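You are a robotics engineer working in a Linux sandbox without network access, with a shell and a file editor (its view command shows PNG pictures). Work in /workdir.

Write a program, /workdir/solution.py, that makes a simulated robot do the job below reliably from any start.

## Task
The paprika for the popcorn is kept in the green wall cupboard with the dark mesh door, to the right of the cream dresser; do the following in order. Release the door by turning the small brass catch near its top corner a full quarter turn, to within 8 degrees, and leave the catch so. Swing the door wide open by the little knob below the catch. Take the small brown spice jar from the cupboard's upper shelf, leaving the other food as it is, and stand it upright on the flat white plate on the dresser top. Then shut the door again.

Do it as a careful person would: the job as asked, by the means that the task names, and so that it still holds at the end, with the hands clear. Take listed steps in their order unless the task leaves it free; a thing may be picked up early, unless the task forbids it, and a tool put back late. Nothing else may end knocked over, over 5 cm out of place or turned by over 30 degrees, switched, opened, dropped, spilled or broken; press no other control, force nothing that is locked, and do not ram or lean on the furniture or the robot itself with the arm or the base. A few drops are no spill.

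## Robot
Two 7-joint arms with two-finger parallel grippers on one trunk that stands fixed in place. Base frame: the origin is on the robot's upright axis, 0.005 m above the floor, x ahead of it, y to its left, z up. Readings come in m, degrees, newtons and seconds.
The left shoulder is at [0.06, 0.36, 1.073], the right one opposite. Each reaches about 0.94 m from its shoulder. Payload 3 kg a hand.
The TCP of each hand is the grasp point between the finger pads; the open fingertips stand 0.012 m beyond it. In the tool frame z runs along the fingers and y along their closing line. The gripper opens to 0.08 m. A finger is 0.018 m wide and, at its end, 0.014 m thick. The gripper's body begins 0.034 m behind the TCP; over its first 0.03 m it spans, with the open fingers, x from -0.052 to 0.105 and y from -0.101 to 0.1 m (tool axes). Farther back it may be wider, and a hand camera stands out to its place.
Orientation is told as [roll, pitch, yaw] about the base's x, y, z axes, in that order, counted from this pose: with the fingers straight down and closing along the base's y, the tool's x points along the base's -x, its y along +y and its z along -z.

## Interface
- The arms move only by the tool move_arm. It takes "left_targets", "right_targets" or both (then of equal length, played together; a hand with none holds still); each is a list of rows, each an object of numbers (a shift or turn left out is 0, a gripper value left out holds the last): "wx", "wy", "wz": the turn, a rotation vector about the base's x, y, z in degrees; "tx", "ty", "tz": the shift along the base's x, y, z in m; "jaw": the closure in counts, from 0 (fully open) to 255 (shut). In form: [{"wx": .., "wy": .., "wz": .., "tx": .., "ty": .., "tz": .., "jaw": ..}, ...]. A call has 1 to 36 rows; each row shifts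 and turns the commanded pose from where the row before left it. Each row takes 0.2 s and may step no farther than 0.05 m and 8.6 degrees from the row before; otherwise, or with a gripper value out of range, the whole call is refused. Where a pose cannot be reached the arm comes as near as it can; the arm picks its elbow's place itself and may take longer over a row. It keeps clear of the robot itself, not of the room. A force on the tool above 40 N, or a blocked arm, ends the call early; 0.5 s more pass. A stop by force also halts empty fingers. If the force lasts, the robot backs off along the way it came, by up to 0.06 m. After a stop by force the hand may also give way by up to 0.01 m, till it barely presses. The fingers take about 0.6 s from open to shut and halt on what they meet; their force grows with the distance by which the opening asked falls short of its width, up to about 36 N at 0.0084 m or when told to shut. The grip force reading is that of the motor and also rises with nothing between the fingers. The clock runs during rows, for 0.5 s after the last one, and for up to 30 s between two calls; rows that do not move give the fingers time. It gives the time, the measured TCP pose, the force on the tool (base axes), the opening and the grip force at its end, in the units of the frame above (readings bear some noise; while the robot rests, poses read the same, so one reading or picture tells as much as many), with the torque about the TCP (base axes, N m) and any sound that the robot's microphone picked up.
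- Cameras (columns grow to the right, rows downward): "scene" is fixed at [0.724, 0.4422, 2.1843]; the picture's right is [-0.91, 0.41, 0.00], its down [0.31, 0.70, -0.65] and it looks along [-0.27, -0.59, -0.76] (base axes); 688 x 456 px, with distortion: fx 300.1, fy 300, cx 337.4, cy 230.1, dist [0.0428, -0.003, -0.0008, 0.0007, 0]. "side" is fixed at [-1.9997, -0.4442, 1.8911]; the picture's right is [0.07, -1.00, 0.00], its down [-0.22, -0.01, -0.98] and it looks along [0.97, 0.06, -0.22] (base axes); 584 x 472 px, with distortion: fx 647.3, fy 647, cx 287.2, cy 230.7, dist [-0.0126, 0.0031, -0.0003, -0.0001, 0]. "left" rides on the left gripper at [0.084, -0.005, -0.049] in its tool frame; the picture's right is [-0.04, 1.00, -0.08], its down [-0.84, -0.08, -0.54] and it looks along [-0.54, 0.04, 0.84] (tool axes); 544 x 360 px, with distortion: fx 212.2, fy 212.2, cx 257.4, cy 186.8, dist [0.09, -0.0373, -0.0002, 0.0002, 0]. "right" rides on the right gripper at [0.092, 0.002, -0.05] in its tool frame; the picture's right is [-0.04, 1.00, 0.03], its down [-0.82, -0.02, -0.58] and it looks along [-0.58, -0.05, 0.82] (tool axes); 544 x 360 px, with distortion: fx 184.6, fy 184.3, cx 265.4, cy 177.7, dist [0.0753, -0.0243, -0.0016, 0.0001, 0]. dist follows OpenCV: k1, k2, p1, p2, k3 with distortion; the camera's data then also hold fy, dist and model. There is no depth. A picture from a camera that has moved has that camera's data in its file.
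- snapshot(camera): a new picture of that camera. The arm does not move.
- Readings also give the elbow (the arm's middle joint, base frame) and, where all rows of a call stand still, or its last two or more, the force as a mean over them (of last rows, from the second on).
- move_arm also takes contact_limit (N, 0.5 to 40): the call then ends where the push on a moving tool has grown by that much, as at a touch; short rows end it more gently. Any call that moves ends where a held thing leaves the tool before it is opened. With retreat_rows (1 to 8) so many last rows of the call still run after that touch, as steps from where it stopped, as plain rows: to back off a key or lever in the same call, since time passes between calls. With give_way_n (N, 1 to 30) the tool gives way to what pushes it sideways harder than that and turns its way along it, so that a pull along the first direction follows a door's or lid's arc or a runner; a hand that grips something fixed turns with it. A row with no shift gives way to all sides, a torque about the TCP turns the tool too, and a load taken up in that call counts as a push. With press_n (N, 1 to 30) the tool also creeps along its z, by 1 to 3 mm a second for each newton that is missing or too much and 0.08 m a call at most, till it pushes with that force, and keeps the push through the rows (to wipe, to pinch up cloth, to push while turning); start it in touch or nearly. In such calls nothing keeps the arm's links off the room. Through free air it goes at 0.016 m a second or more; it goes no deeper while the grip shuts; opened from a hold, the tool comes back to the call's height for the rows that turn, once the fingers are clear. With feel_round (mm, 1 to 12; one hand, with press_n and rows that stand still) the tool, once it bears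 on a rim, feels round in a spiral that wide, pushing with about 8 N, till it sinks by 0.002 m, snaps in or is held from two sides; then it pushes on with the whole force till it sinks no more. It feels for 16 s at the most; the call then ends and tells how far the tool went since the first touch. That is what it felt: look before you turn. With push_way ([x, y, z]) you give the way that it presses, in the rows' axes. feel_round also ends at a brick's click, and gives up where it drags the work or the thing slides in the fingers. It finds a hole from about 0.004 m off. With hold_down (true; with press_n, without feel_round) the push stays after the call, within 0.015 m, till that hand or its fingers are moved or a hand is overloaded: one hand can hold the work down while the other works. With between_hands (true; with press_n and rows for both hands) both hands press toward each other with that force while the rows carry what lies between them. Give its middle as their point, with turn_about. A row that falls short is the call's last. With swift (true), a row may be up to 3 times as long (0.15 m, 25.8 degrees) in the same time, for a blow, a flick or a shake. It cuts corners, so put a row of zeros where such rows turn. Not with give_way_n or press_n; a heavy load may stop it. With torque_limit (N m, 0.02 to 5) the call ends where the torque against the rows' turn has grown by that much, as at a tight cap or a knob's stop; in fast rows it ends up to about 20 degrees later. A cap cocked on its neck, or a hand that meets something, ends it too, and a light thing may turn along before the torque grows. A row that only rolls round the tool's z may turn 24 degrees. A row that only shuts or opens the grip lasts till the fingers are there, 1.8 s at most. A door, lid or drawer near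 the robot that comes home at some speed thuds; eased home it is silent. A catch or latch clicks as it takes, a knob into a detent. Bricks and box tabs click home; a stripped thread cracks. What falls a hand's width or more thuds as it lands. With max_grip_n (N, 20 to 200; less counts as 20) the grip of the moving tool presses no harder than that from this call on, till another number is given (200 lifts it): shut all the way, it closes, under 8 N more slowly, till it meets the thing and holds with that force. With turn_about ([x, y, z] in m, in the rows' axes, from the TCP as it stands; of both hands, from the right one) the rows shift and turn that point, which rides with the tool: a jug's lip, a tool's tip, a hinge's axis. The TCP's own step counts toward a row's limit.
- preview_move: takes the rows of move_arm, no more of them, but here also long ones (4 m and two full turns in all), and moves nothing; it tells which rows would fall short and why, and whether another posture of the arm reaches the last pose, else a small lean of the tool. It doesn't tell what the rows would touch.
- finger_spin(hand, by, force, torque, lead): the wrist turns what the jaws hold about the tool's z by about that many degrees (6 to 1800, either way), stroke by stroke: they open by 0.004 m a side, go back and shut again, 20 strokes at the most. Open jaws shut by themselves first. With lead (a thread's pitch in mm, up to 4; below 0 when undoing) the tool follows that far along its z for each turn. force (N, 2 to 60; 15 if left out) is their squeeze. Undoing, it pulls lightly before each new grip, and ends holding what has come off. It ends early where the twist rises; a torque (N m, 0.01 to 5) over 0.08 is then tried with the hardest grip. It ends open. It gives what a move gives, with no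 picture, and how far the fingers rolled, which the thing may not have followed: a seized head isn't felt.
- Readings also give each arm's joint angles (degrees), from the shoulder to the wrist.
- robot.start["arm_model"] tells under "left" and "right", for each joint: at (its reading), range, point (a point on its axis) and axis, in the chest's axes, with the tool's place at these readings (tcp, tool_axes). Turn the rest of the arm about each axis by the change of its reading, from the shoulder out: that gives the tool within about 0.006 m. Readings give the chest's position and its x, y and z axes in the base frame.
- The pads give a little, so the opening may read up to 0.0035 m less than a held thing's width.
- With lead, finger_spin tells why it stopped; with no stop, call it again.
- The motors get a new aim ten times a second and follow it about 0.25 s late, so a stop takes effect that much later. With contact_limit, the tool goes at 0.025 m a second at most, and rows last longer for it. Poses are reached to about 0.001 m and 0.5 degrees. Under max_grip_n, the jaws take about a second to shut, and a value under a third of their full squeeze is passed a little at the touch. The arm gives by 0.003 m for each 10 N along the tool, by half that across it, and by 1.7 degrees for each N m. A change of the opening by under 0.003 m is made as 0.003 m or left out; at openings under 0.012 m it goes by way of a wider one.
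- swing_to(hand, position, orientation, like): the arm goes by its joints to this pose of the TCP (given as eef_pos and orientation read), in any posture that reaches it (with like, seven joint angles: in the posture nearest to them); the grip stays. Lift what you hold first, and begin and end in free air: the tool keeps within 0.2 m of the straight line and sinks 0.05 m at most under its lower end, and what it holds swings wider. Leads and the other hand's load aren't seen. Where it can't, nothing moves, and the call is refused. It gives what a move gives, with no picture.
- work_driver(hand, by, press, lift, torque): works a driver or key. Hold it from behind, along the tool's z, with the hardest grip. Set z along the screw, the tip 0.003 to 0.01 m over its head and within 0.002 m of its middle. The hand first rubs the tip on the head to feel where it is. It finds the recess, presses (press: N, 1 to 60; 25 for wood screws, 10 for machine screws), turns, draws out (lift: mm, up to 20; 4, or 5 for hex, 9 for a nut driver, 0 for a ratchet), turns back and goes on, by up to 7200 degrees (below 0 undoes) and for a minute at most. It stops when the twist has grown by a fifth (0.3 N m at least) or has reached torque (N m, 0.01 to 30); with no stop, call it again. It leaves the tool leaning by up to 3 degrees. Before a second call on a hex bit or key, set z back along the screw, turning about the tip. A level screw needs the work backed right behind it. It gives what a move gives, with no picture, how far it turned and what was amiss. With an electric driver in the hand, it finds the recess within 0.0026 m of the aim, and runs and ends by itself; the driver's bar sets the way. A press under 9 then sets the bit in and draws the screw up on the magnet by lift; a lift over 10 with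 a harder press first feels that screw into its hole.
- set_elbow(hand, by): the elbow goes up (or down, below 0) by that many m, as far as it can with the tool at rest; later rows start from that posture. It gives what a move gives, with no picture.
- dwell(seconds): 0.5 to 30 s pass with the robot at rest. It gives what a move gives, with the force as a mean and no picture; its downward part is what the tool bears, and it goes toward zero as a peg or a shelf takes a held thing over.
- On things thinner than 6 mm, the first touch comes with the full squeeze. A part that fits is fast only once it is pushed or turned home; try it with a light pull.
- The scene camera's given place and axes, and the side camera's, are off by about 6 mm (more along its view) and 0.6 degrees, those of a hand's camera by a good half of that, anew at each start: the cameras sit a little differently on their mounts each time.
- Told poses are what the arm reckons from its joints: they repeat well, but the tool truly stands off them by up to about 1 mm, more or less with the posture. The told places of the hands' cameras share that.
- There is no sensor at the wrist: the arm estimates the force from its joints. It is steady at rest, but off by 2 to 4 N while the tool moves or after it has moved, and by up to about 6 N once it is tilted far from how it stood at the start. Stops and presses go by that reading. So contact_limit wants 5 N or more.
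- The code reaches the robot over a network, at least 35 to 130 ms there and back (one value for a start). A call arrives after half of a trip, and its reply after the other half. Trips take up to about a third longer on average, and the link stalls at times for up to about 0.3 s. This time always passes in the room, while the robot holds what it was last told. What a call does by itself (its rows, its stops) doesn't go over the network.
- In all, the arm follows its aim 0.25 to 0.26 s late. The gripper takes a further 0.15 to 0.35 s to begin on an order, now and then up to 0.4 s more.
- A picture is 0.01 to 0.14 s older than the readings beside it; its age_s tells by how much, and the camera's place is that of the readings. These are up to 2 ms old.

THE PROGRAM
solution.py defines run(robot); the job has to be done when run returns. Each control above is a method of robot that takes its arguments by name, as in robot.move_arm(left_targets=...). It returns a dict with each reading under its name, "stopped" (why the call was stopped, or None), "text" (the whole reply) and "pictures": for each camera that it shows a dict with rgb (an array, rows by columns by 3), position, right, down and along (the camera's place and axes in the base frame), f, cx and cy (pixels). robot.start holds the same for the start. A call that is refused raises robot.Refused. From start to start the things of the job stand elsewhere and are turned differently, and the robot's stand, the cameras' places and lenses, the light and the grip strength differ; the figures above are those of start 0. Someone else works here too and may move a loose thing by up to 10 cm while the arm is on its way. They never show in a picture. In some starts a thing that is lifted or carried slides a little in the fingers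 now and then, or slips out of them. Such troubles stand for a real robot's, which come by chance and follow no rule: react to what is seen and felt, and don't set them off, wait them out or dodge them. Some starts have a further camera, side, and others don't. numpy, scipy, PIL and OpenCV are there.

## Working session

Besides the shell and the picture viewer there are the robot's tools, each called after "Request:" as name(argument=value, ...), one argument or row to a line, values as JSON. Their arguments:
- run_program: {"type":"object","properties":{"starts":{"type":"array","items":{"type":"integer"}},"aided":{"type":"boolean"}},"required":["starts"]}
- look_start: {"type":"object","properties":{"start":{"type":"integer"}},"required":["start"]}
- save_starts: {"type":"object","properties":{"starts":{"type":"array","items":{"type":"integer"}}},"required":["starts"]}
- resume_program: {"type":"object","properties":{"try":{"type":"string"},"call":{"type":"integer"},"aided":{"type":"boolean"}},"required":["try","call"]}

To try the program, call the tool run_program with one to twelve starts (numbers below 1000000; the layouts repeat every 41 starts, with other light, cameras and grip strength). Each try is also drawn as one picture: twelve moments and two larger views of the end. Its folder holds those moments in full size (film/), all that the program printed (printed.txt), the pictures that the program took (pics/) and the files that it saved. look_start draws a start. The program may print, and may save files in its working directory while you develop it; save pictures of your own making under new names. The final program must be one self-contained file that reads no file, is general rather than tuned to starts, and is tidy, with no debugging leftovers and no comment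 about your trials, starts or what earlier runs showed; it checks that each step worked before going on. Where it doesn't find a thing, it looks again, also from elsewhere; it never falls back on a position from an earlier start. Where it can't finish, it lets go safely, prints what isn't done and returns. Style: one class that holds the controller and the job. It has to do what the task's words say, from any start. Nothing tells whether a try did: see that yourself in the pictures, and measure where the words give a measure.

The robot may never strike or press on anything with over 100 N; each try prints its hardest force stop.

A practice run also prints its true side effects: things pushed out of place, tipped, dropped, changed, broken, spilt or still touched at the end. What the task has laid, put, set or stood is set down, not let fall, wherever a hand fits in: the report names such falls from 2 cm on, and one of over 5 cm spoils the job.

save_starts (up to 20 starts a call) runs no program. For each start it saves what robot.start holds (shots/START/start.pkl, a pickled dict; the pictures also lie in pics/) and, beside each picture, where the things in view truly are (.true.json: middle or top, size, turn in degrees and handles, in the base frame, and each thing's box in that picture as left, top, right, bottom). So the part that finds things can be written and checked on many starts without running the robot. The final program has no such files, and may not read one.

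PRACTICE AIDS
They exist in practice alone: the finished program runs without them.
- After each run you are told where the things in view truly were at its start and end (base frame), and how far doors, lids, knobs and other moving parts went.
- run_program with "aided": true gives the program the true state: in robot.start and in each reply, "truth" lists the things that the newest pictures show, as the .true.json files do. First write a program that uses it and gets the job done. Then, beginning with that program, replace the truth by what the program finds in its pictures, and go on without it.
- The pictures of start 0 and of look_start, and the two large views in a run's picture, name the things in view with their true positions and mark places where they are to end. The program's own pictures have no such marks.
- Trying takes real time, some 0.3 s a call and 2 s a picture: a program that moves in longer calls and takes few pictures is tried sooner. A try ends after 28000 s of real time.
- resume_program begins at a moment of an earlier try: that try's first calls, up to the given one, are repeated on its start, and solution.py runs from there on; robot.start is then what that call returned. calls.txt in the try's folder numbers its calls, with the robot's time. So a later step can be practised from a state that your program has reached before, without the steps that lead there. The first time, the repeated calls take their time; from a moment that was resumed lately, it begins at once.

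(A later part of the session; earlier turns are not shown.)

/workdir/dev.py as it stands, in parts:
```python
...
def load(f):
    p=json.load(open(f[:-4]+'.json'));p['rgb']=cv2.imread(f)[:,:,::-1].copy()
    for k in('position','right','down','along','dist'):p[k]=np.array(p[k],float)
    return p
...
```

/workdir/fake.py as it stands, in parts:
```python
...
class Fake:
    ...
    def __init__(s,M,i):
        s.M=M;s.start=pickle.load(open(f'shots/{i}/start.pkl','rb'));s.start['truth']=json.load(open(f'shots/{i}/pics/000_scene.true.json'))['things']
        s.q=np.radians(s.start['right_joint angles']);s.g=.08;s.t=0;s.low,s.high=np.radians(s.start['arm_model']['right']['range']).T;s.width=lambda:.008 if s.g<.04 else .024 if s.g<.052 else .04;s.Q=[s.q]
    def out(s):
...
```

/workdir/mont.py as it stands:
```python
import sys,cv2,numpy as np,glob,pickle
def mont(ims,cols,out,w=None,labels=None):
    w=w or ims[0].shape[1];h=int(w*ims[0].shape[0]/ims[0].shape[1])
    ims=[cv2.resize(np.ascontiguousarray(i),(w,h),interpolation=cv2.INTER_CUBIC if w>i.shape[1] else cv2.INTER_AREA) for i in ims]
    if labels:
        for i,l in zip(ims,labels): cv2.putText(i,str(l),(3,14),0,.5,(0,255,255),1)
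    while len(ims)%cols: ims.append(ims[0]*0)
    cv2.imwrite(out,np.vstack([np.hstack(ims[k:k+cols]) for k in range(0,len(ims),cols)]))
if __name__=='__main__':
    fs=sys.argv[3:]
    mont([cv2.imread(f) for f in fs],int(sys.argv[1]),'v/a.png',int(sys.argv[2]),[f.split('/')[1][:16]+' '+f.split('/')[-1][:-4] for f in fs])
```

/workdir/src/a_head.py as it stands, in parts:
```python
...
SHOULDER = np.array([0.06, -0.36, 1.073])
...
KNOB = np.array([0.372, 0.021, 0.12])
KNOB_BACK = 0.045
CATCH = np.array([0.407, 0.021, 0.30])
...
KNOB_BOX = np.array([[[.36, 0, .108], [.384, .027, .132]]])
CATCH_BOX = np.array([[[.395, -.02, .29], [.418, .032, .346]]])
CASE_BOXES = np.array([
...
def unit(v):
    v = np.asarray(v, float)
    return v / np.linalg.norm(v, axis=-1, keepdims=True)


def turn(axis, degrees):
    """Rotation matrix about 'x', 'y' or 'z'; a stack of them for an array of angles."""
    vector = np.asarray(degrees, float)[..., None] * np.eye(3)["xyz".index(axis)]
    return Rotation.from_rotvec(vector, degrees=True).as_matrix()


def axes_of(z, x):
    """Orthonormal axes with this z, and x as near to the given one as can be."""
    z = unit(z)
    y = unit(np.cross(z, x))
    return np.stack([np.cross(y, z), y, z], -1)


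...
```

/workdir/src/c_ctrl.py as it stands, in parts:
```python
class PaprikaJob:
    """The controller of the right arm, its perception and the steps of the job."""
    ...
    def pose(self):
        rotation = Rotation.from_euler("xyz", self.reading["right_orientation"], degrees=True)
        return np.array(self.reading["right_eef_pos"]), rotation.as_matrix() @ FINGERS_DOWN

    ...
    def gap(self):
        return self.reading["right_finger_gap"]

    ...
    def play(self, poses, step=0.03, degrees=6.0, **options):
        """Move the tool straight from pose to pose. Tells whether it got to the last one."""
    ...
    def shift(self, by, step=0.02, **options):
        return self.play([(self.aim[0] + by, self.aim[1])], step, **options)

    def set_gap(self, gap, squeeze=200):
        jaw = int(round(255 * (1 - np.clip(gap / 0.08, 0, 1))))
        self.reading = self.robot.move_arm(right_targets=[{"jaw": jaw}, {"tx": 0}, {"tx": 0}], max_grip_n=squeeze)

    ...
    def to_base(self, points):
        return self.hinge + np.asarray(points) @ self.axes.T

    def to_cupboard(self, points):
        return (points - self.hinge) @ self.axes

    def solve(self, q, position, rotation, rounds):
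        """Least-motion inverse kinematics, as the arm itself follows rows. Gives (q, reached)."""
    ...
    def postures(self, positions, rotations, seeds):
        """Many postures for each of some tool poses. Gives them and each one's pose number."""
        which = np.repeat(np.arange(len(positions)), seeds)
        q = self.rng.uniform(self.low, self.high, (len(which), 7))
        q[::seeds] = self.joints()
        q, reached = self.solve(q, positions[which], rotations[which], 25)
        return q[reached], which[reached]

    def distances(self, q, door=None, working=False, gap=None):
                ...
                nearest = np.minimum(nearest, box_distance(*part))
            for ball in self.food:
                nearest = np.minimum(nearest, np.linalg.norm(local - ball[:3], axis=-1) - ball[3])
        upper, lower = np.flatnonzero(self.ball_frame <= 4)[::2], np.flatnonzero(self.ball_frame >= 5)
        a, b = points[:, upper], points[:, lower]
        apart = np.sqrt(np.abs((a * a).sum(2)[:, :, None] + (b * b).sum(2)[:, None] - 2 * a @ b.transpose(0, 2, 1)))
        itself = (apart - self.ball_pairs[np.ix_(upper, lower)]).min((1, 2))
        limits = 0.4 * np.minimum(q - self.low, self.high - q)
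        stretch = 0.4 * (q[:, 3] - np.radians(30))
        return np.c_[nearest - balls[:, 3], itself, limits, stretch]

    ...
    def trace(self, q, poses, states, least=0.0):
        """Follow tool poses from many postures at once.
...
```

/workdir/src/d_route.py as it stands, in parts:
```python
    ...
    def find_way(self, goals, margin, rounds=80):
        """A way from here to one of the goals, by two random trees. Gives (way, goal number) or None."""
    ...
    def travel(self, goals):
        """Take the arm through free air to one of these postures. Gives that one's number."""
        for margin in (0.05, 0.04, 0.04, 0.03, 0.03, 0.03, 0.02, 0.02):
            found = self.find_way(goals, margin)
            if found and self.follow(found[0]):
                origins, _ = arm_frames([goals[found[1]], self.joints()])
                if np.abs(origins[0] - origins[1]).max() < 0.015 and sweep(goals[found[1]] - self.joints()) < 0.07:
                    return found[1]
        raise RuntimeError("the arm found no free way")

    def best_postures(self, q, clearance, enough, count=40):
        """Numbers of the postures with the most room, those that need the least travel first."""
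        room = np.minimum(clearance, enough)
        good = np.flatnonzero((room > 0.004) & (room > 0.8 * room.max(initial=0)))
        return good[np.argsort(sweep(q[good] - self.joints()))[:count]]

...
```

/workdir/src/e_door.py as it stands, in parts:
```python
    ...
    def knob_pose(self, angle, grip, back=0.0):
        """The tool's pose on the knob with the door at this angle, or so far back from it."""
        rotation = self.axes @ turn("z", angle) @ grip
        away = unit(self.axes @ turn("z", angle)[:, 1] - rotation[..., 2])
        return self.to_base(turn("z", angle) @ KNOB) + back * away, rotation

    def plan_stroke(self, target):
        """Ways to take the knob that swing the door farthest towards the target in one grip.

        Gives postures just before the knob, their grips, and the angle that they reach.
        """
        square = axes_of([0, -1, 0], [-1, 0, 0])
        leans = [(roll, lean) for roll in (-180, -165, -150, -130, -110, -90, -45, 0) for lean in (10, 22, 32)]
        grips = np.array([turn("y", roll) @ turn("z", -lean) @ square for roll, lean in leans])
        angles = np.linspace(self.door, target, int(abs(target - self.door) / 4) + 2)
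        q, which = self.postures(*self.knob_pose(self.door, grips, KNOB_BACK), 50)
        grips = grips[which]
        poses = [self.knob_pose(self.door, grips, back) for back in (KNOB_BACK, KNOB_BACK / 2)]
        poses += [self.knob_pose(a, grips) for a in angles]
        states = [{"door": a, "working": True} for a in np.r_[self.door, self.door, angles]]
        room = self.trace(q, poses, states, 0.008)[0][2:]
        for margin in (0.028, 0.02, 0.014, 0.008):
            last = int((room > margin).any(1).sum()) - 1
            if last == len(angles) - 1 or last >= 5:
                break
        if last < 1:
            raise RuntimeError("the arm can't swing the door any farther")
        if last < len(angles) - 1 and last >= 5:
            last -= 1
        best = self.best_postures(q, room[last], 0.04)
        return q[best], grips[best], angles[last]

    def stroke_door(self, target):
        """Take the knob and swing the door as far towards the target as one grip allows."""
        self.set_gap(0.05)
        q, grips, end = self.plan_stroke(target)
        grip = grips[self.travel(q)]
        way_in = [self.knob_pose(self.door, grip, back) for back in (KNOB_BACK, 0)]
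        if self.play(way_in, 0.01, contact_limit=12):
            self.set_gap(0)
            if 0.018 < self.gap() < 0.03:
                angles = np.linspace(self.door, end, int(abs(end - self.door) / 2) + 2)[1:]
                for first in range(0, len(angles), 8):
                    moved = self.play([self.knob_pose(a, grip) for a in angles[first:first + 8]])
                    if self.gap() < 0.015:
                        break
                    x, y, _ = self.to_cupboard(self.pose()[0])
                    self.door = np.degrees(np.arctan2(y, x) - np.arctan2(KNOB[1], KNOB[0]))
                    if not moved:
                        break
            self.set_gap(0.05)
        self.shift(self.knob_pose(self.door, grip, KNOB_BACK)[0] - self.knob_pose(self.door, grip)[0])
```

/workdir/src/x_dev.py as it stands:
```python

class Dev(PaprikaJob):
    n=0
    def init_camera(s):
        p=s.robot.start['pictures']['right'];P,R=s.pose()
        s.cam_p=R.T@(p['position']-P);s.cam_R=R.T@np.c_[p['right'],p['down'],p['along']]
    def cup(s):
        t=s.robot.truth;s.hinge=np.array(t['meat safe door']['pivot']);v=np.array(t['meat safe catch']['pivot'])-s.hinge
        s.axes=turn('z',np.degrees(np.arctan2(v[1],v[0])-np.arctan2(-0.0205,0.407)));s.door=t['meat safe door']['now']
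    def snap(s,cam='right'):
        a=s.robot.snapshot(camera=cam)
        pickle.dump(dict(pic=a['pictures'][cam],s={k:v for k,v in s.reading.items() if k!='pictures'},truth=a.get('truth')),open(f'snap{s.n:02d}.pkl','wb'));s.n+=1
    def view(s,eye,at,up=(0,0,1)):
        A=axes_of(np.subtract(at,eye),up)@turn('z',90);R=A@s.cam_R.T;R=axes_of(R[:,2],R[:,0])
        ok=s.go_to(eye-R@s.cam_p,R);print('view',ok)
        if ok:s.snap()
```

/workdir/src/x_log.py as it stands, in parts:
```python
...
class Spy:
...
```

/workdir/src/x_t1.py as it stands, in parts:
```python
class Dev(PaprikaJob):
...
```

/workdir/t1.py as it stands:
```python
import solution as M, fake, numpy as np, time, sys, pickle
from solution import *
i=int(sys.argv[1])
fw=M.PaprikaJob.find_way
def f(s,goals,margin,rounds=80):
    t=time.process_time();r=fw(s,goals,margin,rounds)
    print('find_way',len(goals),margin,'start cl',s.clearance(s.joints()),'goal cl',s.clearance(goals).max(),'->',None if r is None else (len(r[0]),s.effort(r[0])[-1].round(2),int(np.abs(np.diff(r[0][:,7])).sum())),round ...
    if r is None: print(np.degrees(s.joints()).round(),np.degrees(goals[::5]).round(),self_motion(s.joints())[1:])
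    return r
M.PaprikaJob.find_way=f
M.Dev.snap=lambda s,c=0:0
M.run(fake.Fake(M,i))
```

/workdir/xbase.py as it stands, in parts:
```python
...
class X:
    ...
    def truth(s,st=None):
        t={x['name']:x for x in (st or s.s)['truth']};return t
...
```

```bash
cd /workdir && cat >> src/c_ctrl.py <<'E'

    def rehearse(self, move, low, high, rounds, enough=0.04):
        """Breed the free choices of a move, and its postures, for the most room all along it.

        move(choices) gives the tool poses and the state at each. Gives the best choices, their
        postures at the first and the last pose, and the least clearance up to each pose.
        """
        choices = self.rng.uniform(low, high, (800, len(low)))
        q, which = self.postures(*move(choices)[0][0], 4)
        choices, kept = choices[which], None
        for generation in range(rounds):
            room, last = self.trace(q, *move(choices), -0.02)
            pool = choices, q, last, room.T
            if kept:
                pool = [np.concatenate(pair) for pair in zip(kept, pool)]
            score = np.clip(pool[3], -0.02, enough + 0.01)
            best = np.argsort(-score[:, -1] - 0.3 * score.mean(1))[:40]
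            kept = [part[best] for part in pool]
            if not len(best) or kept[3][:, -1].min() > enough:
                break
            first, second, third = self.rng.integers(len(best), size=(3, 300))
            spread = self.rng.uniform(0.1, 1, (300, 1)) * 0.93 ** generation
            jitter = self.rng.normal(0, 0.1, (300, len(low))) * np.subtract(high, low)
            choices = np.clip(kept[0][first] + spread * (jitter + kept[0][second] - kept[0][third]), low, high)
            q, reached = self.solve(self.rng.normal(kept[1][first], 0.3 * spread), *move(choices)[0][0], 10)
            choices, q = choices[reached], q[reached]
        return kept
E
python3 - <<'E'
s=open('/workdir/src/e_door.py').read()
a=s.index("    def plan_stroke");b=s.index("    def stroke_door")
s=s[:a]+'''    def plan_stroke(self, target):
        """Postures just before the knob, and their grips, from which one stroke swings the door to the target."""
        def grips(choices):
            return turn("y", choices[:, 0]) @ turn("z", -choices[:, 1]) @ axes_of([0, -1, 0], [-1, 0, 0])

        def move(choices):
            held = grips(choices)
            return [self.knob_pose(a, held, back) for a, back in steps], [{"door": a, "working": True} for a, _ in steps]

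        wide, narrow = max(self.door, target), min(self.door, target)
        steps = [(a, 0) for a in np.linspace(wide, narrow, int((wide - narrow) / 4) + 2)]
        steps = [(wide, KNOB_BACK), (wide, KNOB_BACK / 2), *steps, (narrow, KNOB_BACK / 2), (narrow, KNOB_BACK)]
        choices, first, last, room = self.rehearse(move, [-200, 0], [40, 32], 8)
        q = last if target > self.door else first
        best = self.best_postures(q, room[:, -1], 0.04)
        return q[best], grips(choices[best]), target

'''+s[b:]
open('/workdir/src/e_door.py','w').write(s)
E
cat src/a_head.py src/c_ctrl.py src/d_route.py src/e_door.py src/x_log.py src/x_t1.py > solution.py
cat >> t1.py <<'E'
E
python3 - <<'E'
s=open('/workdir/t1.py').read()
s=s.replace("M.Dev.snap=","""rh=M.PaprikaJob.rehearse
def g(s,*a,**k):
    t=time.process_time();r=rh(s,*a,**k);print('rehearse',r[3][[0,-1],-1],r[0][0].round(2),np.degrees(r[1][0]).round(),np.degrees(r[2][0]).round(),round(time.process_time()-t,1));return r
M.PaprikaJob.rehearse=g
M.Dev.snap=""")
open('/workdir/t1.py','w').write(s)
E
export OMP_NUM_THREADS=1 OPENBLAS_NUM_THREADS=1; for i in 0 2 7 8; do timeout 150 python3 t1.py $i 2>&1 | cut -c1-170 | grep -E "^(find|door|reh|Run|Trace|[A-Z])" ; done
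```

```text
find_way 40 0.05 start cl [0.0335] goal cl 0.030500000000040245 -> (13, np.float64(0.36), 0) 0.1
rehearse [0.0442 0.0435] [-163.1    31.44] [-73. -54. -42. 137.  42. 139. -26.] [-143.  -91.   63.  119.  112.   39.   44.] 2.4
find_way 40 0.05 start cl [0.0348] goal cl 0.028309025452122313 -> (71, np.float64(2.22), 2) 0.6
door 103.00333023827788 cpu 4.220896249
find_way 40 0.05 start cl [0.0356] goal cl 0.07949277473232767 -> (70, np.float64(2.07), 0) 0.5
rehearse [0.0441 0.0432] [-168.17   31.68] [-73. -54. -43. 138.  43. 139. -22.] [-142.  -90.   65.  119.  116.   35.   44.] 1.9
find_way 40 0.05 start cl [0.0544] goal cl 0.028310263229272326 -> (94, np.float64(2.86), 2) 0.6
door -0.006333777288412513 cpu 8.129740748
find_way 40 0.05 start cl [0.0318] goal cl 0.030500000000000055 -> (15, np.float64(0.42), 0) 0.1
rehearse [0.014  0.0111] [-150.25   32.  ] [-29. -97. -39. 150.  34. 103.   1.] [-120.  -61.   75.  114.   65.   16.   57.] 2.7
find_way 38 0.05 start cl [0.0347] goal cl 0.02801134320716237 -> (102, np.float64(3.13), 2) 0.9
door 103.00083525829301 cpu 4.839079439
find_way 24 0.05 start cl [0.0077] goal cl 0.07195522575198218 -> (86, np.float64(2.67), 4) 1.0
find_way 17 0.05 start cl [0.0508] goal cl 0.0163375383649131 -> (34, np.float64(0.98), 0) 0.1
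find_way 10 0.05 start cl [0.011] goal cl 0.0514178865028429 -> (42, np.float64(1.4), 4) 0.3
rehearse [0.014  0.0123] [-150.37   32.  ] [-29. -97. -39. 150.  34. 103.   2.] [-120.  -61.   75.  114.   65.   16.   57.] 2.7
find_way 40 0.05 start cl [0.0459] goal cl 0.019936530494310125 -> (137, np.float64(4.28), 6) 1.4
door 0.0013000280139408176 cpu 11.589979697
find_way 36 0.05 start cl [0.0352] goal cl 0.030500000000000152 -> (51, np.float64(1.49), 0) 0.3
rehearse [0.0444 0.0418] [-142.67   30.85] [-25. -93. -31. 152.  36.  94.  -7.] [-127.  -64.   76.  103.   52.   25.   66.] 2.2
find_way 40 0.05 start cl [0.0349] goal cl 0.02877232592729833 -> (90, np.float64(2.79), 6) 1.3
door 103.00167286395155 cpu 5.011636128
find_way 13 0.05 start cl [0.0356] goal cl 0.08767517614284799 -> (80, np.float64(2.43), 2) 1.0
find_way 12 0.05 start cl [0.0153] goal cl 0.05555551242321267 -> (43, np.float64(1.34), 2) 0.4
rehearse [0.0443 0.0432] [-142.58   31.31] [-25. -92. -31. 151.  36.  94.  -7.] [-127.  -63.   76.  103.   51.   25.   66.] 2.1
find_way 40 0.05 start cl [0.0568] goal cl 0.02849915802673486 -> (143, np.float64(4.48), 6) 1.4
door -0.0027806762735465124 cpu 11.032194337
Traceback (most recent call last):
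RuntimeError: the catch is out of reach
```

```bash
cd /workdir && cat > src/e_door.py <<'E'

    # ---------------------------------------------------------------- the catch

    def turn_catch(self, angle):
        """Pinch the catch's fin, which stands at this angle, and roll it to the quarter turn.

        Where the catch is far, the hand leans towards the shoulder.
        """
        fin = self.to_base(CATCH + [0, 0.007, 0])
        nearer = unit((self.to_cupboard(SHOULDER) - CATCH) * [1, 0, 1])
        along_fin = turn("y", np.linspace(angle, 91, 10)) @ [-1, 0, 0]

        def move(choices):
            pointing = unit([0, -1, 0] - np.tan(np.radians(lean)) * nearer)
            rolls = [self.axes @ axes_of(pointing, np.copysign(1, choices) * way) for way in along_fin]
            back = -0.05 * self.axes @ pointing
            poses = [(fin + back, rolls[0]), *[(fin, roll) for roll in rolls], (fin + back, rolls[-1])]
            return poses, [{"working": True}] * len(poses)

        self.set_gap(0.03)
        for lean in (0, 5, 10, 15, 20, 25):
            choices, q, _, room = self.rehearse(move, [-1], [1], 3, 0.025)
            if room[:, -1].max(initial=0) > 0.03:
                break
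        best = self.best_postures(q, room[:, -1], 0.04)
        poses, _ = move(choices[best[self.travel(q[best])]])
        if self.approach(poses[:2]):
            self.set_gap(0, 20)
            if 0.003 < self.gap() < 0.018:
                self.play(poses[2:-1], degrees=4)
            self.set_gap(0.03)
        self.shift(poses[0][0] - fin)

    def approach(self, poses):
        """Creep up to a grip. A touch just short of it does no harm, and the hand eases off it."""
        if self.play(poses, 0.01, contact_limit=12):
            return True
        return np.linalg.norm(self.aim[0] - poses[-1][0]) < 0.006 and self.shift(-0.002 * self.aim[1][:, 2])

    # ---------------------------------------------------------------- the door

    def knob_pose(self, angle, grip, back=0.0):
        """The tool's pose on the knob with the door at this angle, or so far back from it.

        A grip is the roll about the knob's axis, the hand's lean, and the lean of the way back.
        """
        rolled = self.axes @ turn("z", angle) @ turn("y", grip[..., 0])
        rotation = rolled @ turn("z", -grip[..., 1]) @ axes_of([0, -1, 0], [-1, 0, 0])
        away = (rolled @ turn("z", -grip[..., 2]))[..., 1] if angle > 45 else -rotation[..., 2]
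        return self.to_base(turn("z", angle) @ KNOB) + back * away, rotation

    def plan_stroke(self, target):
        """Postures just before the knob, their grips, and how far to the target one stroke takes the door."""
        def move(grips):
            return [self.knob_pose(a, grips, back) for a, back in steps], [{"door": a, "working": True} for a, _ in steps]

        for share, needed in ((1, 0.025), (0.96, 0.02), (0.9, 0.02), (0.6, 0.015), (0.3, 0.0)):
            end = self.door + share * (target - self.door)
            narrow, wide = sorted((self.door, end))
            steps = [(a, 0) for a in np.linspace(wide, narrow, int((wide - narrow) / 4) + 2)]
            steps = [(wide, KNOB_BACK), (wide, KNOB_BACK / 2), *steps, (narrow, KNOB_BACK / 2), (narrow, KNOB_BACK)]
            grips, first, last, room = self.rehearse(move, [-190, 0, -50], [10, 45, 80], 10)
            if room[:, -1].max(initial=0) > needed:
                break
        q = last if target > self.door else first
        best = self.best_postures(q, room[:, -1], 0.04)
        return q[best], grips[best], end

    def stroke_door(self, target):
        """Take the knob and swing the door as far towards the target as one grip allows."""
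        self.set_gap(0.055)
        q, grips, end = self.plan_stroke(target)
        grip = grips[self.travel(q)]
        if self.approach([self.knob_pose(self.door, grip, back) for back in (KNOB_BACK, 0)]):
            self.set_gap(0)
            if 0.018 < self.gap() < 0.03:
                angles = np.linspace(self.door, end, int(abs(end - self.door) / 2) + 2)[1:]
                for first in range(0, len(angles), 8):
                    moved = self.play([self.knob_pose(a, grip) for a in angles[first:first + 8]])
                    if self.gap() < 0.015:
                        break
                    x, y, _ = self.to_cupboard(self.pose()[0])
                    self.door = np.degrees(np.arctan2(y, x) - np.arctan2(KNOB[1], KNOB[0]))
                    if not moved:
                        break
            self.set_gap(0.055)
        self.shift(self.knob_pose(self.door, grip, KNOB_BACK)[0] - self.knob_pose(self.door, grip)[0])
E
sed -i 's/^KNOB_BACK = 0.045/KNOB_BACK = 0.05/' src/a_head.py
python3 - <<'E'
s=open('/workdir/src/c_ctrl.py').read()
s=s.replace("""        choices, kept = choices[which], None
""","""        choices, kept = choices[which], None
        if not len(q):
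            return choices, q, q, np.zeros((0, 1))
""").replace("""            choices, q = choices[reached], q[reached]
""","""            choices, q = np.vstack([kept[0][0], choices[reached]]), np.vstack([kept[1][0], q[reached]])
""").replace("""        which = np.repeat(np.arange(len(positions)), seeds)
""","""        positions = np.broadcast_to(positions, (len(rotations), 3))
        which = np.repeat(np.arange(len(positions)), seeds)
""").replace("np.radians(30))","np.radians(35))")
open('/workdir/src/c_ctrl.py','w').write(s)
s=open('/workdir/src/d_route.py').read()
s=s.replace("found = self.find_way(goals, margin)","found = len(goals) and self.find_way(goals, margin)")
open('/workdir/src/d_route.py','w').write(s)
E
cat > src/x_t1.py <<'E'
def run(robot):
    j=Dev(Spy(robot));j.cup();t=time.process_time;W=j.to_base
    if j.pose()[0][1]<-.55: j.play([(np.array([.25,-.53,1.31]),j.pose()[1])])
    j.view(np.array([.46,-.34,1.44]),[.46,-.8,1.36])
    j.view(W([.33,.15,.26]),W([.37,0,.19]))
    j.turn_catch(0);print('cpu',t());j.snap()
    for k in range(3):
        if j.door<95: j.stroke_door(103);print('door',j.door,'cpu',t());j.snap();j.snap('scene')
    j.set_gap(.08)
    j.view(W([.24,.15,.40]),W([.2,-.15,.22]));print('cpu',t());j.snap('scene')
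    j.view(W([.30,.12,.36]),W([.08,-.15,.24]))
    j.view(W([.16,.10,.38]),W([.18,-.15,.24]))
    j.view(W([.28,.30,.30]),W([.1,0,.2]))
    for k in range(3):
        if j.door>1: j.stroke_door(0);print('door',j.door,'cpu',t());j.snap()
E
cat > mk.sh <<'E'
cat src/a_head.py src/c_ctrl.py src/d_route.py src/e_door.py src/x_log.py src/x_dev.py src/$1.py > solution.py
E
sh mk.sh x_t1; sed -i 's/s.g<.052/s.g<.057/' fake.py
export OMP_NUM_THREADS=1 OPENBLAS_NUM_THREADS=1; for i in 2 8 13; do timeout 150 python3 t1.py $i 2>&1 | cut -c1-170 | grep -E "^(find|door|reh|Run|Trace|[A-Z])" ; done
```

```text
Traceback (most recent call last):
ValueError: all input arrays must have the same shape
Traceback (most recent call last):
ValueError: all input arrays must have the same shape
Traceback (most recent call last):
ValueError: all input arrays must have the same shape
```

```bash
cd /workdir && python3 - <<'E'
s=open('/workdir/src/a_head.py').read()
s=s.replace("""    z = unit(z)
    y = unit(np.cross(z, x))
""","""    y, z = np.broadcast_arrays(unit(np.cross(z, x)), unit(z))
""")
open('/workdir/src/a_head.py','w').write(s)
E
sh mk.sh x_t1
export OMP_NUM_THREADS=1 OPENBLAS_NUM_THREADS=1; for i in 2 8 13; do timeout 150 python3 t1.py $i 2>&1 | cut -c1-170 | grep -E "^(find|door|reh|Run|Trace|[A-Z])" ; done
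```

```text
rehearse [0.0552 0.0551] [0.87] [ 120.  -24. -107.   73. -114.   93.   -9.] [ 123.  -22. -113.   72. -110.   90.  -99.] 0.8
find_way 40 0.05 start cl [0.063] goal cl 0.03250000000001094 -> (19, np.float64(0.54), 0) 0.2
rehearse [0.0403 0.0399] [-148.2    38.69   70.47] [-20. -87. -36. 144.  33. 102.  -3.] [-113.  -46.   73.  117.   55.   12.   52.] 4.0
find_way 40 0.05 start cl [0.0376] goal cl 0.03381239642528205 -> (90, np.float64(2.56), 0) 0.8
door 103.00083525829301 cpu 6.700685269
find_way 19 0.05 start cl [0.0353] goal cl 0.07273254279936942 -> (72, np.float64(2.22), 2) 0.7
find_way 22 0.05 start cl [0.0501] goal cl 0.044831053566209415 -> (29, np.float64(0.89), 2) 0.2
find_way 14 0.05 start cl [0.0361] goal cl 0.04212107464147028 -> (29, np.float64(0.9), 2) 0.1
rehearse [0.0404 0.0399] [-151.66   38.7    31.46] [-22. -91. -39. 145.  33. 106.   2.] [-113.  -45.   74.  117.   59.    9.   50.] 3.7
find_way 40 0.05 start cl [0.0691] goal cl 0.03367792719743682 -> (108, np.float64(3.35), 4) 1.3
door 0.0013000280139408176 cpu 13.712887007
rehearse [-0.062  -0.0676] [0.61] [ -34.   42.   66.   43. -132.   94.  -21.] [ -28.   49.   64.   26. -137.   86.  -26.] 0.3
rehearse [0.0503 0.0503] [0.05] [ -47.   40.   76.   58. -134.   93.  -17.] [ -45.   36.   67.   57. -127.   90. -106.] 0.6
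find_way 40 0.05 start cl [0.0612] goal cl 0.03333774643588168 -> (34, np.float64(0.98), 0) 0.3
rehearse [0.0437 0.0408] [-147.86   32.45   75.05] [-19. -85. -29. 149.  39.  87.  -4.] [-127.  -60.   76.  104.   52.   21.   68.] 1.6
find_way 40 0.05 start cl [0.0373] goal cl 0.03418163345669271 -> (79, np.float64(2.5), 4) 0.8
door 102.99777516747382 cpu 4.589986718
find_way 25 0.05 start cl [0.0168] goal cl 0.08739248677917791 -> (108, np.float64(3.46), 6) 2.1
find_way 22 0.05 start cl [0.0463] goal cl 0.03900708073314821 -> (21, np.float64(0.66), 2) 0.1
find_way 13 0.05 start cl [0.0373] goal cl 0.04726096722851473 -> (34, np.float64(1.05), 2) 0.2
find_way 23 0.05 start cl [0.0476] goal cl 0.08784292883904889 -> (23, np.float64(0.75), 2) 0.2
rehearse [0.0432 0.0405] [-176.55   33.57   61.01] [-26. -85. -38. 157.  49.  90.  11.] [-135.  -46.   92.   83.  153.  -16.  -20.] 1.5
find_way 40 0.05 start cl [0.0879] goal cl 0.03434749712285459 -> (83, np.float64(2.57), 4) 0.8
door -0.0008083774653273075 cpu 10.666055647
Traceback (most recent call last):
IndexError: index 0 is out of bounds for axis 0 with size 0
```

```bash
cd /workdir && python3 - <<'E'
s=open('/workdir/src/e_door.py').read()
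s=s.replace("""            return [self.knob_pose(a, grips, back) for a, back in steps], [{"door": a, "working": True} for a, _ in steps]
""","""            return ([self.knob_pose(angle, grips, back) for angle, back in steps],
                    [{"door": angle, "working": back < KNOB_BACK} for angle, back in steps])
""").replace("[10, 45, 80], 10)","[10, 45, 80], 10, 0.033)")
open('/workdir/src/e_door.py','w').write(s)
s=open('/workdir/t1.py').read()
s=s.replace("print('rehearse'","len(r[0]) and print('rehearse'")
open('/workdir/t1.py','w').write(s)
E
sh mk.sh x_t1
```

```text
(no output)
```

Request:
run_program(
  starts=[0],
  aided=true,
)

```text
start 0: the program ran to its end; ended at 155 s after 85 calls; force stops 3, the hardest at 52 N; side effects: none; picture: runs/007_start0/film.png
truly, at the start (base frame, m): meat safe catch middle [0.557, -0.83, 1.495], turned to -0.0 degrees (shut 0.0, open 90.0); meat safe door middle [0.36, -0.838, 1.415], turned to 0.0 degrees (shut 0.0, open 105.0); spice jar middle [0.334, -0.873, 1.464], turned -70.0 degrees; enamel plate middle [0.633, 0.046, 0.865], turned -3.0 degrees; cheese wheel middle [0.301, -0.924, 1.249], turned -172.0 degrees; grater crank middle [0.677, 0.424, 0.943], turned to 0.0 degrees (shut 0.0, open 360.0); dry salami middle [0.464, -0.905, 1.445], turned 174.0 degrees; sunflower oil bottle middle [0.945, 0.327, 1.552], turned -93.0 degrees; ham sandwich middle [0.467, -0.961, 1.228]
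truly, at the end (base frame, m): meat safe catch middle [0.557, -0.83, 1.495], turned to 0.0 degrees (shut 0.0, open 90.0); meat safe door middle [0.36, -0.838, 1.415], turned to 0.0 degrees (shut 0.0, open 105.0); spice jar middle [0.334, -0.873, 1.464], turned -70.0 degrees; enamel plate middle [0.633, 0.046, 0.865], turned -3.0 degrees; dry salami middle [0.464, -0.905, 1.445], turned 174.0 degrees; ham sandwich middle [0.467, -0.961, 1.228]; dry salami middle [0.467, -0.988, 1.445], turned 179.0 degrees; cheese wheel middle [0.301, -0.924, 1.249], turned -172.0 degrees; tea ball drawer middle [0.863, -0.698, 1.311], slid to 0.0 (shut 0.0, open 0.122); dry salami middle [0.468, -1.076, 1.445], turned -169.0 degrees; napkin ring drawer middle [0.87, -0.586, 1.311], slid to 0.0 (shut 0.0, open 0.122); grater crank middle [0.677, 0.424, 0.943], turned to 0.0 degrees (shut 0.0, open 360.0); dial scale pan middle [0.693, -0.529, 1.053], slid to 0.0 (shut 0.0, open 0.03); sunflower oil bottle middle [0.945, 0.327, 1.552], turned -93.0 degrees; calendar month dial middle [0.947, -0.945, 1.325], turned to 230.7 degrees (shut 0.0, open 308.0); egg cup drawer middle [0.877, -0.473, 1.311], slid to 0.0 (shut 0.0, open 0.122)
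truly, parts that move: meat safe catch turns from 0 (shut) to 90 (open) degrees: -0 at the start, -0 to -0 on the way, 0 at the end; meat safe door turns from 0 (shut) to 105 (open) degrees: 0 at the start, 0 to 0.1 on the way, 0 at the end; grater crank turns from 0 (shut) to 360 (open) degrees: 0 at the start, 0 to 0 on the way, 0 at the end; dial scale pan slides from 0 (shut) to 30 (open) mm: 0 at the start, 0 to 0 on the way, 0 at the end; egg cup drawer slides from 0 (shut) to 122 (open) mm: 0 at the start, 0 to 0 on the way, 0 at the end; napkin ring drawer slides from 0 (shut) to 122 (open) mm: 0 at the start, 0 to 0 on the way, 0 at the end; tea ball drawer slides from 0 (shut) to 122 (open) mm: 0 at the start, 0 to 0 on the way, 0 at the end; calendar weekday dial turns from 0 (shut) to 270 (open) degrees: 246.6 at the start, 246.6 to 246.6 on the way, 246.6 at the end
 hardest at 52 N
door 1.271721575955038 cpu 8.04572534
  70 move_ [3,200] t133.5 p[0.5391,-0.769,1.3156] q[-131,-63,71,118,-25,19,-16] F[-0.9,1.7,0.3] T[0.28,-0.04,-0.1] g0.0552 [0.0, 0.0] stops so far: 3, the hardest at 52 N
  71 move_ [1] t134.9 p[0.5407,-0.7607,1.315] q[-130,-64,71,118,-25,21,-16] F[1.2,2.4,0.2] T[0.47,0.08,-0.05] g0.0552 [0.0, 0.0] stops so far: 3, the hardest at 52 N
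  72 move_ [7,12] t137.6 p[0.5372,-0.81,1.3144] q[-138,-62,73,114,-26,17,-15] F[0.2,1.9,0.4] T[0.38,0.19,-0.15] g0.0552 [0.0, 0.0] stops so far: 3, the hardest at 52 N
  73 move_ [3,200] t139.4 p[0.5373,-0.81,1.3151] q[-138,-62,73,114,-26,17,-15] F[-0.9,1.9,4.4] T[0.52,-0.04,0.02] g0.0252 [0.0, 0.0] stops so far: 3, the hardest at 52 N
  74 move_ [1] t140.2 p[0.5376,-0.8101,1.3151] q[-139,-62,74,113,-26,19,-15] F[-8.3,22.7,-0.8] T[-0.06,0.07,-0.08] g0.0252 [0.0, -0.0] stops so far: 3, the hardest at 52 N
  75 move_ [3,200] t142.6 p[0.5377,-0.8101,1.3151] q[-138,-62,74,113,-26,19,-15] F[-0.7,1.4,-0.8] T[0.24,0.01,-0.04] g0.0552 [0.0, 0.0] stops so far: 3, the hardest at 52 N
  76 move_ [3] t143.7 p[0.5415,-0.7683,1.3147] q[-131,-63,72,116,-26,23,-15] F[0.8,-0.9,0.6] T[0.36,0.02,-0.18] g0.0552 [0.0, 0.0] stops so far: 3, the hardest at 52 N
door 1.3005537383283519 cpu 8.67172384
  78 move_ [3,200] t145.0 p[0.5415,-0.7682,1.3146] q[-131,-63,72,116,-26,23,-15] F[1.1,-0.1,0.4] T[0.31,0.02,-0.16] g0.0552 [0.0, 0.0] stops so far: 3, the hardest at 52 N
  79 move_ [2] t146.6 p[0.5411,-0.7607,1.3146] q[-130,-64,71,118,-23,22,-9] F[0.5,0.3,-0.2] T[0.3,-0.01,-0.15] g0.0552 [0.0, 0.0] stops so far: 3, the hardest at 52 N
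  80 move_ [7,12] t149.3 p[0.5377,-0.8101,1.315] q[-138,-63,73,114,-24,18,-9] F[0.4,3,1.3] T[0.44,0.11,-0.09] g0.0552 [0.0, 0.0] stops so far: 3, the hardest at 52 N
  81 move_ [3,200] t150.9 p[0.5376,-0.8104,1.3152] q[-139,-63,73,114,-24,18,-9] F[0.4,2.5,0.9] T[0.31,0.1,-0.23] g0.0255 [0.0, 0.0] stops so far: 3, the hardest at 52 N
  82 move_ [1] t151.7 p[0.5378,-0.8104,1.3153] q[-139,-63,74,113,-23,19,-9] F[-7.4,22.5,0.1] T[0.29,0.05,-0.22] g0.0255 [0.0, -0.0] stops so far: 3, the hardest at 52 N
  83 move_ [3,200] t154.1 p[0.5378,-0.8104,1.3152] q[-139,-63,74,113,-24,19,-9] F[-1.2,1.6,0.1] T[0.28,0.09,-0.11] g0.0543 [0.0, 0.0] stops so far: 3, the hardest at 52 N
  84 move_ [3] t155.2 p[0.5405,-0.769,1.3146] q[-132,-64,71,117,-24,22,-9] F[1,-0.5,-0.1] T[0.39,-0.07,-0.21] g0.0543 [0.0, 0.0] stops so far: 3, the hardest at 52 N
door 1.253815112281787 cpu 9.33185346
```

```bash
cd /workdir && head -36 runs/007_start0/printed.txt | cut -c1-330
```

```text
  1 move_ [6] t1.8 p[0.2501,-0.5298,1.3096] q[-60,-50,9,125,7,105,-52] F[0,-0.4,-0.5] T[0.04,-0.1,0.05] g0.0801 [-0.0, 0.0]
  2 move_ [23] t7.0 p[0.4572,-0.4242,1.3791] q[-54,-49,56,136,-79,79,-76] F[-0.5,0.5,0.0] T[0.24,0.04,-0.18] g0.0801 [-0.0, 0.0]
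view True
  4 move_ [12] t10.9 p[0.5133,-0.7528,1.3747] q[-70,-18,34,119,-110,47,-61] F[1.4,0,1.5] T[0.48,0.08,-0.31] g0.0801 [-0.0, 0.0]
view True
  6 move_ [3,200] t13.4 p[0.513,-0.753,1.3749] q[-70,-18,34,119,-110,47,-61] F[1.1,1.1,0.8] T[0.54,0.08,-0.29] g0.0297 [-0.0, 0.0]
  7 move_ [21] t19.2 p[0.5764,-0.7638,1.4947] q[-61,5,40,83,-92,72,-4] F[0.8,1.1,0.9] T[0.39,0,-0.32] g0.0297 [-0.0, 0.0]
  8 move_ [7,12] t21.9 p[0.5733,-0.8137,1.4945] q[-66,10,43,78,-95,70,-5] F[-0.6,0.8,0.5] T[0.44,0.2,0.02] g0.0297 [-0.0, 0.0]
  9 move_ [3,20] t24.6 p[0.5735,-0.8135,1.4952] q[-66,10,43,78,-95,70,-5] F[0.3,-2.3,2.3] T[0.27,0.09,-0.1] g0.0081 [0.0, 0.0]
  10 move_ [27] t31.1 p[0.5768,-0.8148,1.4823] q[-62,10,38,79,-94,69,-95] F[-0.5,-0.3,-1.6] T[0.51,0.01,-0.14] g0.0003 [0.0, 0.0] stopped in row 27 (right hand): the held thing left the tool; the commanded pose is now the measured one
  11 move_ [3,200] t32.7 p[0.5775,-0.8147,1.482] q[-62,10,38,79,-94,69,-95] F[1.2,-0.7,-4.2] T[0.39,-0.07,-0.07] g0.03 [0.0, 0.0]
  12 move_ [3] t33.9 p[0.5796,-0.7638,1.4829] q[-59,5,38,84,-91,72,-94] F[0.4,0.1,0.6] T[0.43,0.03,-0.17] g0.0303 [0.0, 0.0]
cpu 1.49173547
  14 move_ [3,200] t35.3 p[0.5799,-0.7645,1.4832] q[-59,5,38,84,-91,72,-94] F[2.1,-0.7,-0.1] T[0.32,0.05,-0.27] g0.0552 [0.0, 0.0]
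  15 move_ [24] t42.0 p[0.4888,-0.1959,1.2283] q[-42,-21,74,111,-36,98,-35] F[0.3,0.4,1.5] T[0.44,-0.09,0.01] g0.0552 [0.0, 0.0]
  16 set_e [-0.03224655138788601] t43.1 p[0.4891,-0.1955,1.2286] q[-49,-34,74,112,-26,91,-44] F[1.1,0.3,0.3] T[0.38,-0.01,-0.03] g0.0552 [0.0, 0.0]
  17 move_ [26] t48.9 p[0.6297,-0.5507,1.2451] q[-88,-27,64,117,5,41,26] F[1.1,2,-0.6] T[0.06,0.11,-0.1] g0.0552 [0.0, 0.0]
  18 move_ [16] t52.7 p[0.5137,-0.7823,1.3385] q[-105,-26,56,120,21,16,58] F[1.3,1.6,-1.9] T[0.16,0.08,-0.24] g0.0552 [0.0, 0.0]
  19 move_ [6,12] t55.5 p[0.5369,-0.819,1.3144] q[-120,-19,71,115,14,11,62] F[-0.7,2.7,-0.2] T[-0.06,0.17,0.06] g0.0552 [0.0, 0.0]
  20 move_ [3,200] t57.3 p[0.5376,-0.8191,1.3149] q[-120,-19,71,115,14,11,62] F[3.1,-0.3,1.4] T[0,-0.11,-0.12] g0.0255 [0.0, 0.0]
  21 move_ [8] t58.6 p[0.5373,-0.8177,1.3151] q[-117,-18,69,116,14,11,61] F[3.9,-5.7,-1.6] T[0.03,-0.09,-0.05] g0.0255 [0.0, 0.1] stops so far: 1, the hardest at 46 N stopped in row 3 (right hand): the force on the tool passed its limit at 46 N (the readings are from after the stop); the commanded pose is now the measured one
  22 move_ [3,200] t60.5 p[0.5378,-0.8173,1.3151] q[-117,-18,69,116,14,11,61] F[-0.4,1.3,0.6] T[0.18,0.07,-0.07] g0.0543 [0.0, -0.0] stops so far: 1, the hardest at 46 N
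  23 move_ [3] t62.5 p[0.5152,-0.7811,1.3402] q[-102,-24,54,120,21,15,56] F[1.3,1.4,-0.1] T[0.18,-0.02,-0.21] g0.0543 [0.0, -0.0] stops so far: 1, the hardest at 46 N
door 0.13209890879896777 cpu 2.91316361
  26 move_ [3,200] t64.6 p[0.5145,-0.7805,1.3408] q[-102,-24,54,120,21,15,56] F[1.8,1.6,0.0] T[0.31,0.26,-0.16] g0.0543 [0.0, -0.0] stops so far: 1, the hardest at 46 N
  27 move_ [9] t69.5 p[0.4479,-0.6962,1.4496] q[-97,-46,41,119,25,34,65] F[0.9,1.4,-0.5] T[0.25,0.02,-0.24] g0.0543 [0.0, -0.0] stops so far: 1, the hardest at 46 N
  28 set_e [-0.1010478503751222] t71.0 p[0.4482,-0.696,1.4497] q[-128,-70,44,115,68,57,42] F[0,2.2,-0.4] T[0.19,0.07,-0.2] g0.0543 [0.0, -0.0] stops so far: 1, the hardest at 46 N
  29 set_e [-0.024289144674807913] t72.0 p[0.4483,-0.696,1.4495] q[-133,-73,43,114,73,62,41] F[-2.5,1.4,-0.2] T[0.24,-0.1,0.18] g0.0543 [0.0, -0.0] stops so far: 1, the hardest at 46 N
  30 move_ [6] t73.8 p[0.5131,-0.7805,1.338] q[-139,-70,61,114,88,50,26] F[1.6,1.4,-1.4] T[0.14,0.07,-0.18] g0.0543 [0.0, -0.0] stops so far: 1, the hardest at 46 N
  31 move_ [7,12] t76.5 p[0.5375,-0.8181,1.3149] q[-145,-70,67,109,91,47,25] F[-0.9,0.9,-1.0] T[0.13,0.15,0.03] g0.0543 [0.0, -0.0] stops so far: 1, the hardest at 46 N
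  32 move_ [3,200] t78.1 p[0.5374,-0.818,1.3151] q[-145,-70,67,109,91,47,25] F[-0.9,1.3,-0.2] T[0.41,0.18,-0.15] g0.0255 [0.0, 0.0] stops so far: 1, the hardest at 46 N
  33 move_ [8] t79.5 p[0.5373,-0.8158,1.3153] q[-144,-68,67,109,92,47,23] F[1.1,-2.9,1.1] T[0.4,0.21,-0.43] g0.0255 [0.0, 0.0] stops so far: 2, the hardest at 52 N stopped in row 3 (right hand): the force on the tool passed its limit at 52 N (the readings are from after the stop); the commanded pose is now the measured one
  34 move_ [3,200] t81.4 p[0.5375,-0.8155,1.3164] q[-144,-68,67,109,92,47,23] F[-1.4,1.1,0.0] T[0.2,-0.13,0.0] g0.0543 [0.0, -0.0] stops so far: 2, the hardest at 52 N
  35 move_ [3] t82.6 p[0.5138,-0.7779,1.3388] q[-138,-69,61,115,89,50,23] F[-0.6,1.3,-0.7] T[0.26,-0.08,-0.11] g0.0543 [0.0, -0.0] stops so far: 2, the hardest at 52 N
door 0.42449890247631 cpu 5.14777785
  38 move_ [3,200] t83.9 p[0.5138,-0.7779,1.3391] q[-138,-69,61,114,89,50,23] F[-0.3,1,-0.7] T[0.3,-0.11,-0.05] g0.0543 [0.0, -0.0] stops so far: 2, the hardest at 52 N
```

```bash
cd /workdir && python3 -c "
import json
for i in range(20):
  for t in json.load(open(f'shots/{i}/pics/000_scene.true.json'))['things']:
    if 'catch' in t['name']: print(i,t['axis'],t['now'],end=' | ')
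"
python3 - <<'E'
s=open('/workdir/src/e_door.py').read()
s=s.replace("""turn("y", np.linspace(angle, 91, 10))""","""turn("y", -np.linspace(angle, 92, 10))""").replace("degrees=4)","degrees=3, torque_limit=0.7)")
open('/workdir/src/e_door.py','w').write(s)
s=open('/workdir/src/a_head.py').read()
s=s.replace("[[[.395, -.02, .29], [.418, .032, .346]]]","[[[.395, -.02, .254], [.418, .032, .31]]]")
open('/workdir/src/a_head.py','w').write(s)
s=open('/workdir/src/x_t1.py').read()
s=s.replace("j.snap()\n    for k in range(3):\n        if j.door<95","j.snap()\n    if j.robot.truth['meat safe catch']['now']<80: return\n    for k in range(3):\n        if j.door<95")
s+="    print('.'*2500)\n"
open('/workdir/src/x_t1.py','w').write(s)
E
sh mk.sh x_t1
```

```text
0 [0.06, 1.0, 0.0] -0.0 | 1 [-0.09, 1.0, 0.0] -0.0 | 2 [-0.08, 1.0, 0.0] -0.0 | 3 [-0.02, 1.0, 0.0] -0.0 | 4 [0.07, 1.0, 0.0] -0.0 | 5 [-0.06, 1.0, 0.0] -0.0 | 6 [0.11, 0.99, 0.0] -0.0 | 7 [-0.1, 0.99, 0.0] -0.0 | 8 [-0.05, 1.0, 0.0] -0.0 | 9 [-0.12, 0.99, 0.0] -0.0 | 10 [0.08, 1.0, 0.0] -0.0 | 11 [-0.08, 1.0, 0.0] -0.0 | 12 [-0.02, 1.0, 0.0] -0.0 | 13 [-0.11, 0.99, 0.0] -0.0 | 14 [0.06, 1.0, 0.0] -0.0 | 15 [-0.01, 1.0, 0.0] -0.0 | 16 [-0.01, 1.0, 0.0] -0.0 | 17 [0.03, 1.0, 0.0] -0.0 | 18 [0.08, 1.0, 0.0] -0.0 | 19 [0.02, 1.0, 0.0] -0.0 | 
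```

Request:
run_program(
  starts=[0],
  aided=true,
)

```text
start 0: the program ran to its end; ended at 40 s after 13 calls; force stops 0; side effects: none; picture: runs/008_start0/film.png
truly, at the start (base frame, m): meat safe catch middle [0.557, -0.83, 1.495], turned to -0.0 degrees (shut 0.0, open 90.0); meat safe door middle [0.36, -0.838, 1.415], turned to 0.0 degrees (shut 0.0, open 105.0); spice jar middle [0.334, -0.873, 1.464], turned -70.0 degrees; enamel plate middle [0.633, 0.046, 0.865], turned -3.0 degrees; cheese wheel middle [0.301, -0.924, 1.249], turned -172.0 degrees; grater crank middle [0.677, 0.424, 0.943], turned to 0.0 degrees (shut 0.0, open 360.0); dry salami middle [0.464, -0.905, 1.445], turned 174.0 degrees; sunflower oil bottle middle [0.945, 0.327, 1.552], turned -93.0 degrees; ham sandwich middle [0.467, -0.961, 1.228]
truly, at the end (base frame, m): meat safe catch middle [0.557, -0.83, 1.495], turned to -0.0 degrees (shut 0.0, open 90.0); meat safe door middle [0.36, -0.838, 1.415], turned to 0.0 degrees (shut 0.0, open 105.0); spice jar middle [0.334, -0.873, 1.464], turned -70.0 degrees; enamel plate middle [0.633, 0.046, 0.865], turned -3.0 degrees; dry salami middle [0.464, -0.905, 1.445], turned 174.0 degrees; dry salami middle [0.467, -0.988, 1.445], turned 179.0 degrees; dry salami middle [0.468, -1.076, 1.445], turned -169.0 degrees; tea ball drawer middle [0.863, -0.698, 1.311], slid to 0.0 (shut 0.0, open 0.122); grater crank middle [0.677, 0.424, 0.943], turned to 0.0 degrees (shut 0.0, open 360.0); napkin ring drawer middle [0.87, -0.586, 1.311], slid to 0.0 (shut 0.0, open 0.122); cheese wheel middle [0.301, -0.924, 1.249], turned -172.0 degrees; sunflower oil bottle middle [0.945, 0.327, 1.552], turned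 -93.0 degrees
truly, parts that move: meat safe catch turns from 0 (shut) to 90 (open) degrees: -0 at the start, -0 to -0 on the way, -0 at the end; meat safe door turns from 0 (shut) to 105 (open) degrees: 0 at the start, 0 to 0 on the way, 0 at the end; grater crank turns from 0 (shut) to 360 (open) degrees: 0 at the start, 0 to 0 on the way, 0 at the end; dial scale pan slides from 0 (shut) to 30 (open) mm: 0 at the start, 0 to 0 on the way, 0 at the end; egg cup drawer slides from 0 (shut) to 122 (open) mm: 0 at the start, 0 to 0 on the way, 0 at the end; napkin ring drawer slides from 0 (shut) to 122 (open) mm: 0 at the start, 0 to 0 on the way, 0 at the end; tea ball drawer slides from 0 (shut) to 122 (open) mm: 0 at the start, 0 to 0 on the way, 0 at the end; calendar weekday dial turns from 0 (shut) to 270 (open) degrees: 246.6 at the start, 246.6 to 246.6 on the way, 246.6 at the end
  1 move_ [6] t1.8 p[0.2501,-0.5298,1.3096] q[-60,-50,9,125,7,105,-52] F[0,-0.4,-0.5] T[0.04,-0.1,0.05] g0.0801 [-0.0, 0.0]
  2 move_ [23] t7.0 p[0.4572,-0.4242,1.3791] q[-54,-49,56,136,-79,79,-76] F[-0.5,0.5,0.0] T[0.24,0.04,-0.18] g0.0801 [-0.0, 0.0]
view True
  4 move_ [12] t10.9 p[0.5133,-0.7528,1.3747] q[-70,-18,34,119,-110,47,-61] F[1.4,0,1.5] T[0.48,0.08,-0.31] g0.0801 [-0.0, 0.0]
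view True
  6 move_ [3,200] t13.4 p[0.513,-0.753,1.3749] q[-70,-18,34,119,-110,47,-61] F[1.1,1.1,0.8] T[0.54,0.08,-0.29] g0.0297 [-0.0, 0.0]
  7 move_ [16] t18.3 p[0.5765,-0.7632,1.495] q[-58,4,37,83,-92,72,-4] F[-0.1,1.3,1.0] T[0.59,0.1,-0.27] g0.0297 [-0.0, 0.0]
  8 move_ [7,12] t21.1 p[0.5735,-0.8129,1.494] q[-64,10,41,78,-95,69,-5] F[1.7,0.2,0.6] T[0.3,-0.05,-0.25] g0.0297 [-0.0, 0.0]
  9 move_ [3,20] t23.7 p[0.5734,-0.8131,1.4951] q[-64,10,41,78,-95,69,-5] F[1.3,-0.1,2.7] T[0.35,0.11,-0.12] g0.0081 [-0.0, 0.0]
  10 move_ [36,0.7] t36.9 p[0.5658,-0.8131,1.5083] q[-61,9,37,77,-94,69,86] F[-0.8,1.2,4.8] T[0.61,0.16,-0.23] g0.0 [-0.0, 0.0] stopped in row 36 (right hand): the held thing left the tool; the commanded pose is now the measured one
  11 move_ [3,200] t38.6 p[0.5672,-0.8124,1.5085] q[-61,9,37,77,-94,69,86] F[2.6,1.1,6.9] T[0.56,0.06,-0.2] g0.0297 [-0.0, 0.0]
  12 move_ [3] t39.8 p[0.5692,-0.7635,1.5063] q[-59,4,37,82,-92,72,87] F[0.1,1.2,-0.2] T[0.2,-0.04,-0.21] g0.03 [-0.0, 0.0]
cpu 1.692282849
```

```bash
cd /workdir && ls runs/008_start0/film runs/008_start0/pics; cat runs/008_start0/calls.txt | cut -c1-300; python3 mont.py 2 700 runs/008_start0/pics/*right.png
```

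```text
runs/008_start0/film:
00_0s.png
01_0s.png
02_7s.png
03_7s.png
04_13s.png
05_13s.png
06_21s.png
07_21s.png
08_37s.png
09_37s.png
10_40s.png
11_40s.png

runs/008_start0/pics:
000_left.json
000_left.png
000_right.json
000_right.png
000_scene.json
000_scene.png
000_side.json
000_side.png
004_right.json
004_right.png
006_right.json
006_right.png
017_right.json
017_right.png
1 1.8 s move_arm
2 7.0 s move_arm
3 7.1 s snapshot
4 10.9 s move_arm
5 10.9 s snapshot
6 13.4 s move_arm
7 18.3 s move_arm
8 21.1 s move_arm
9 23.7 s move_arm
10 36.9 s move_arm
11 38.6 s move_arm
12 39.8 s move_arm
13 39.9 s snapshot
```

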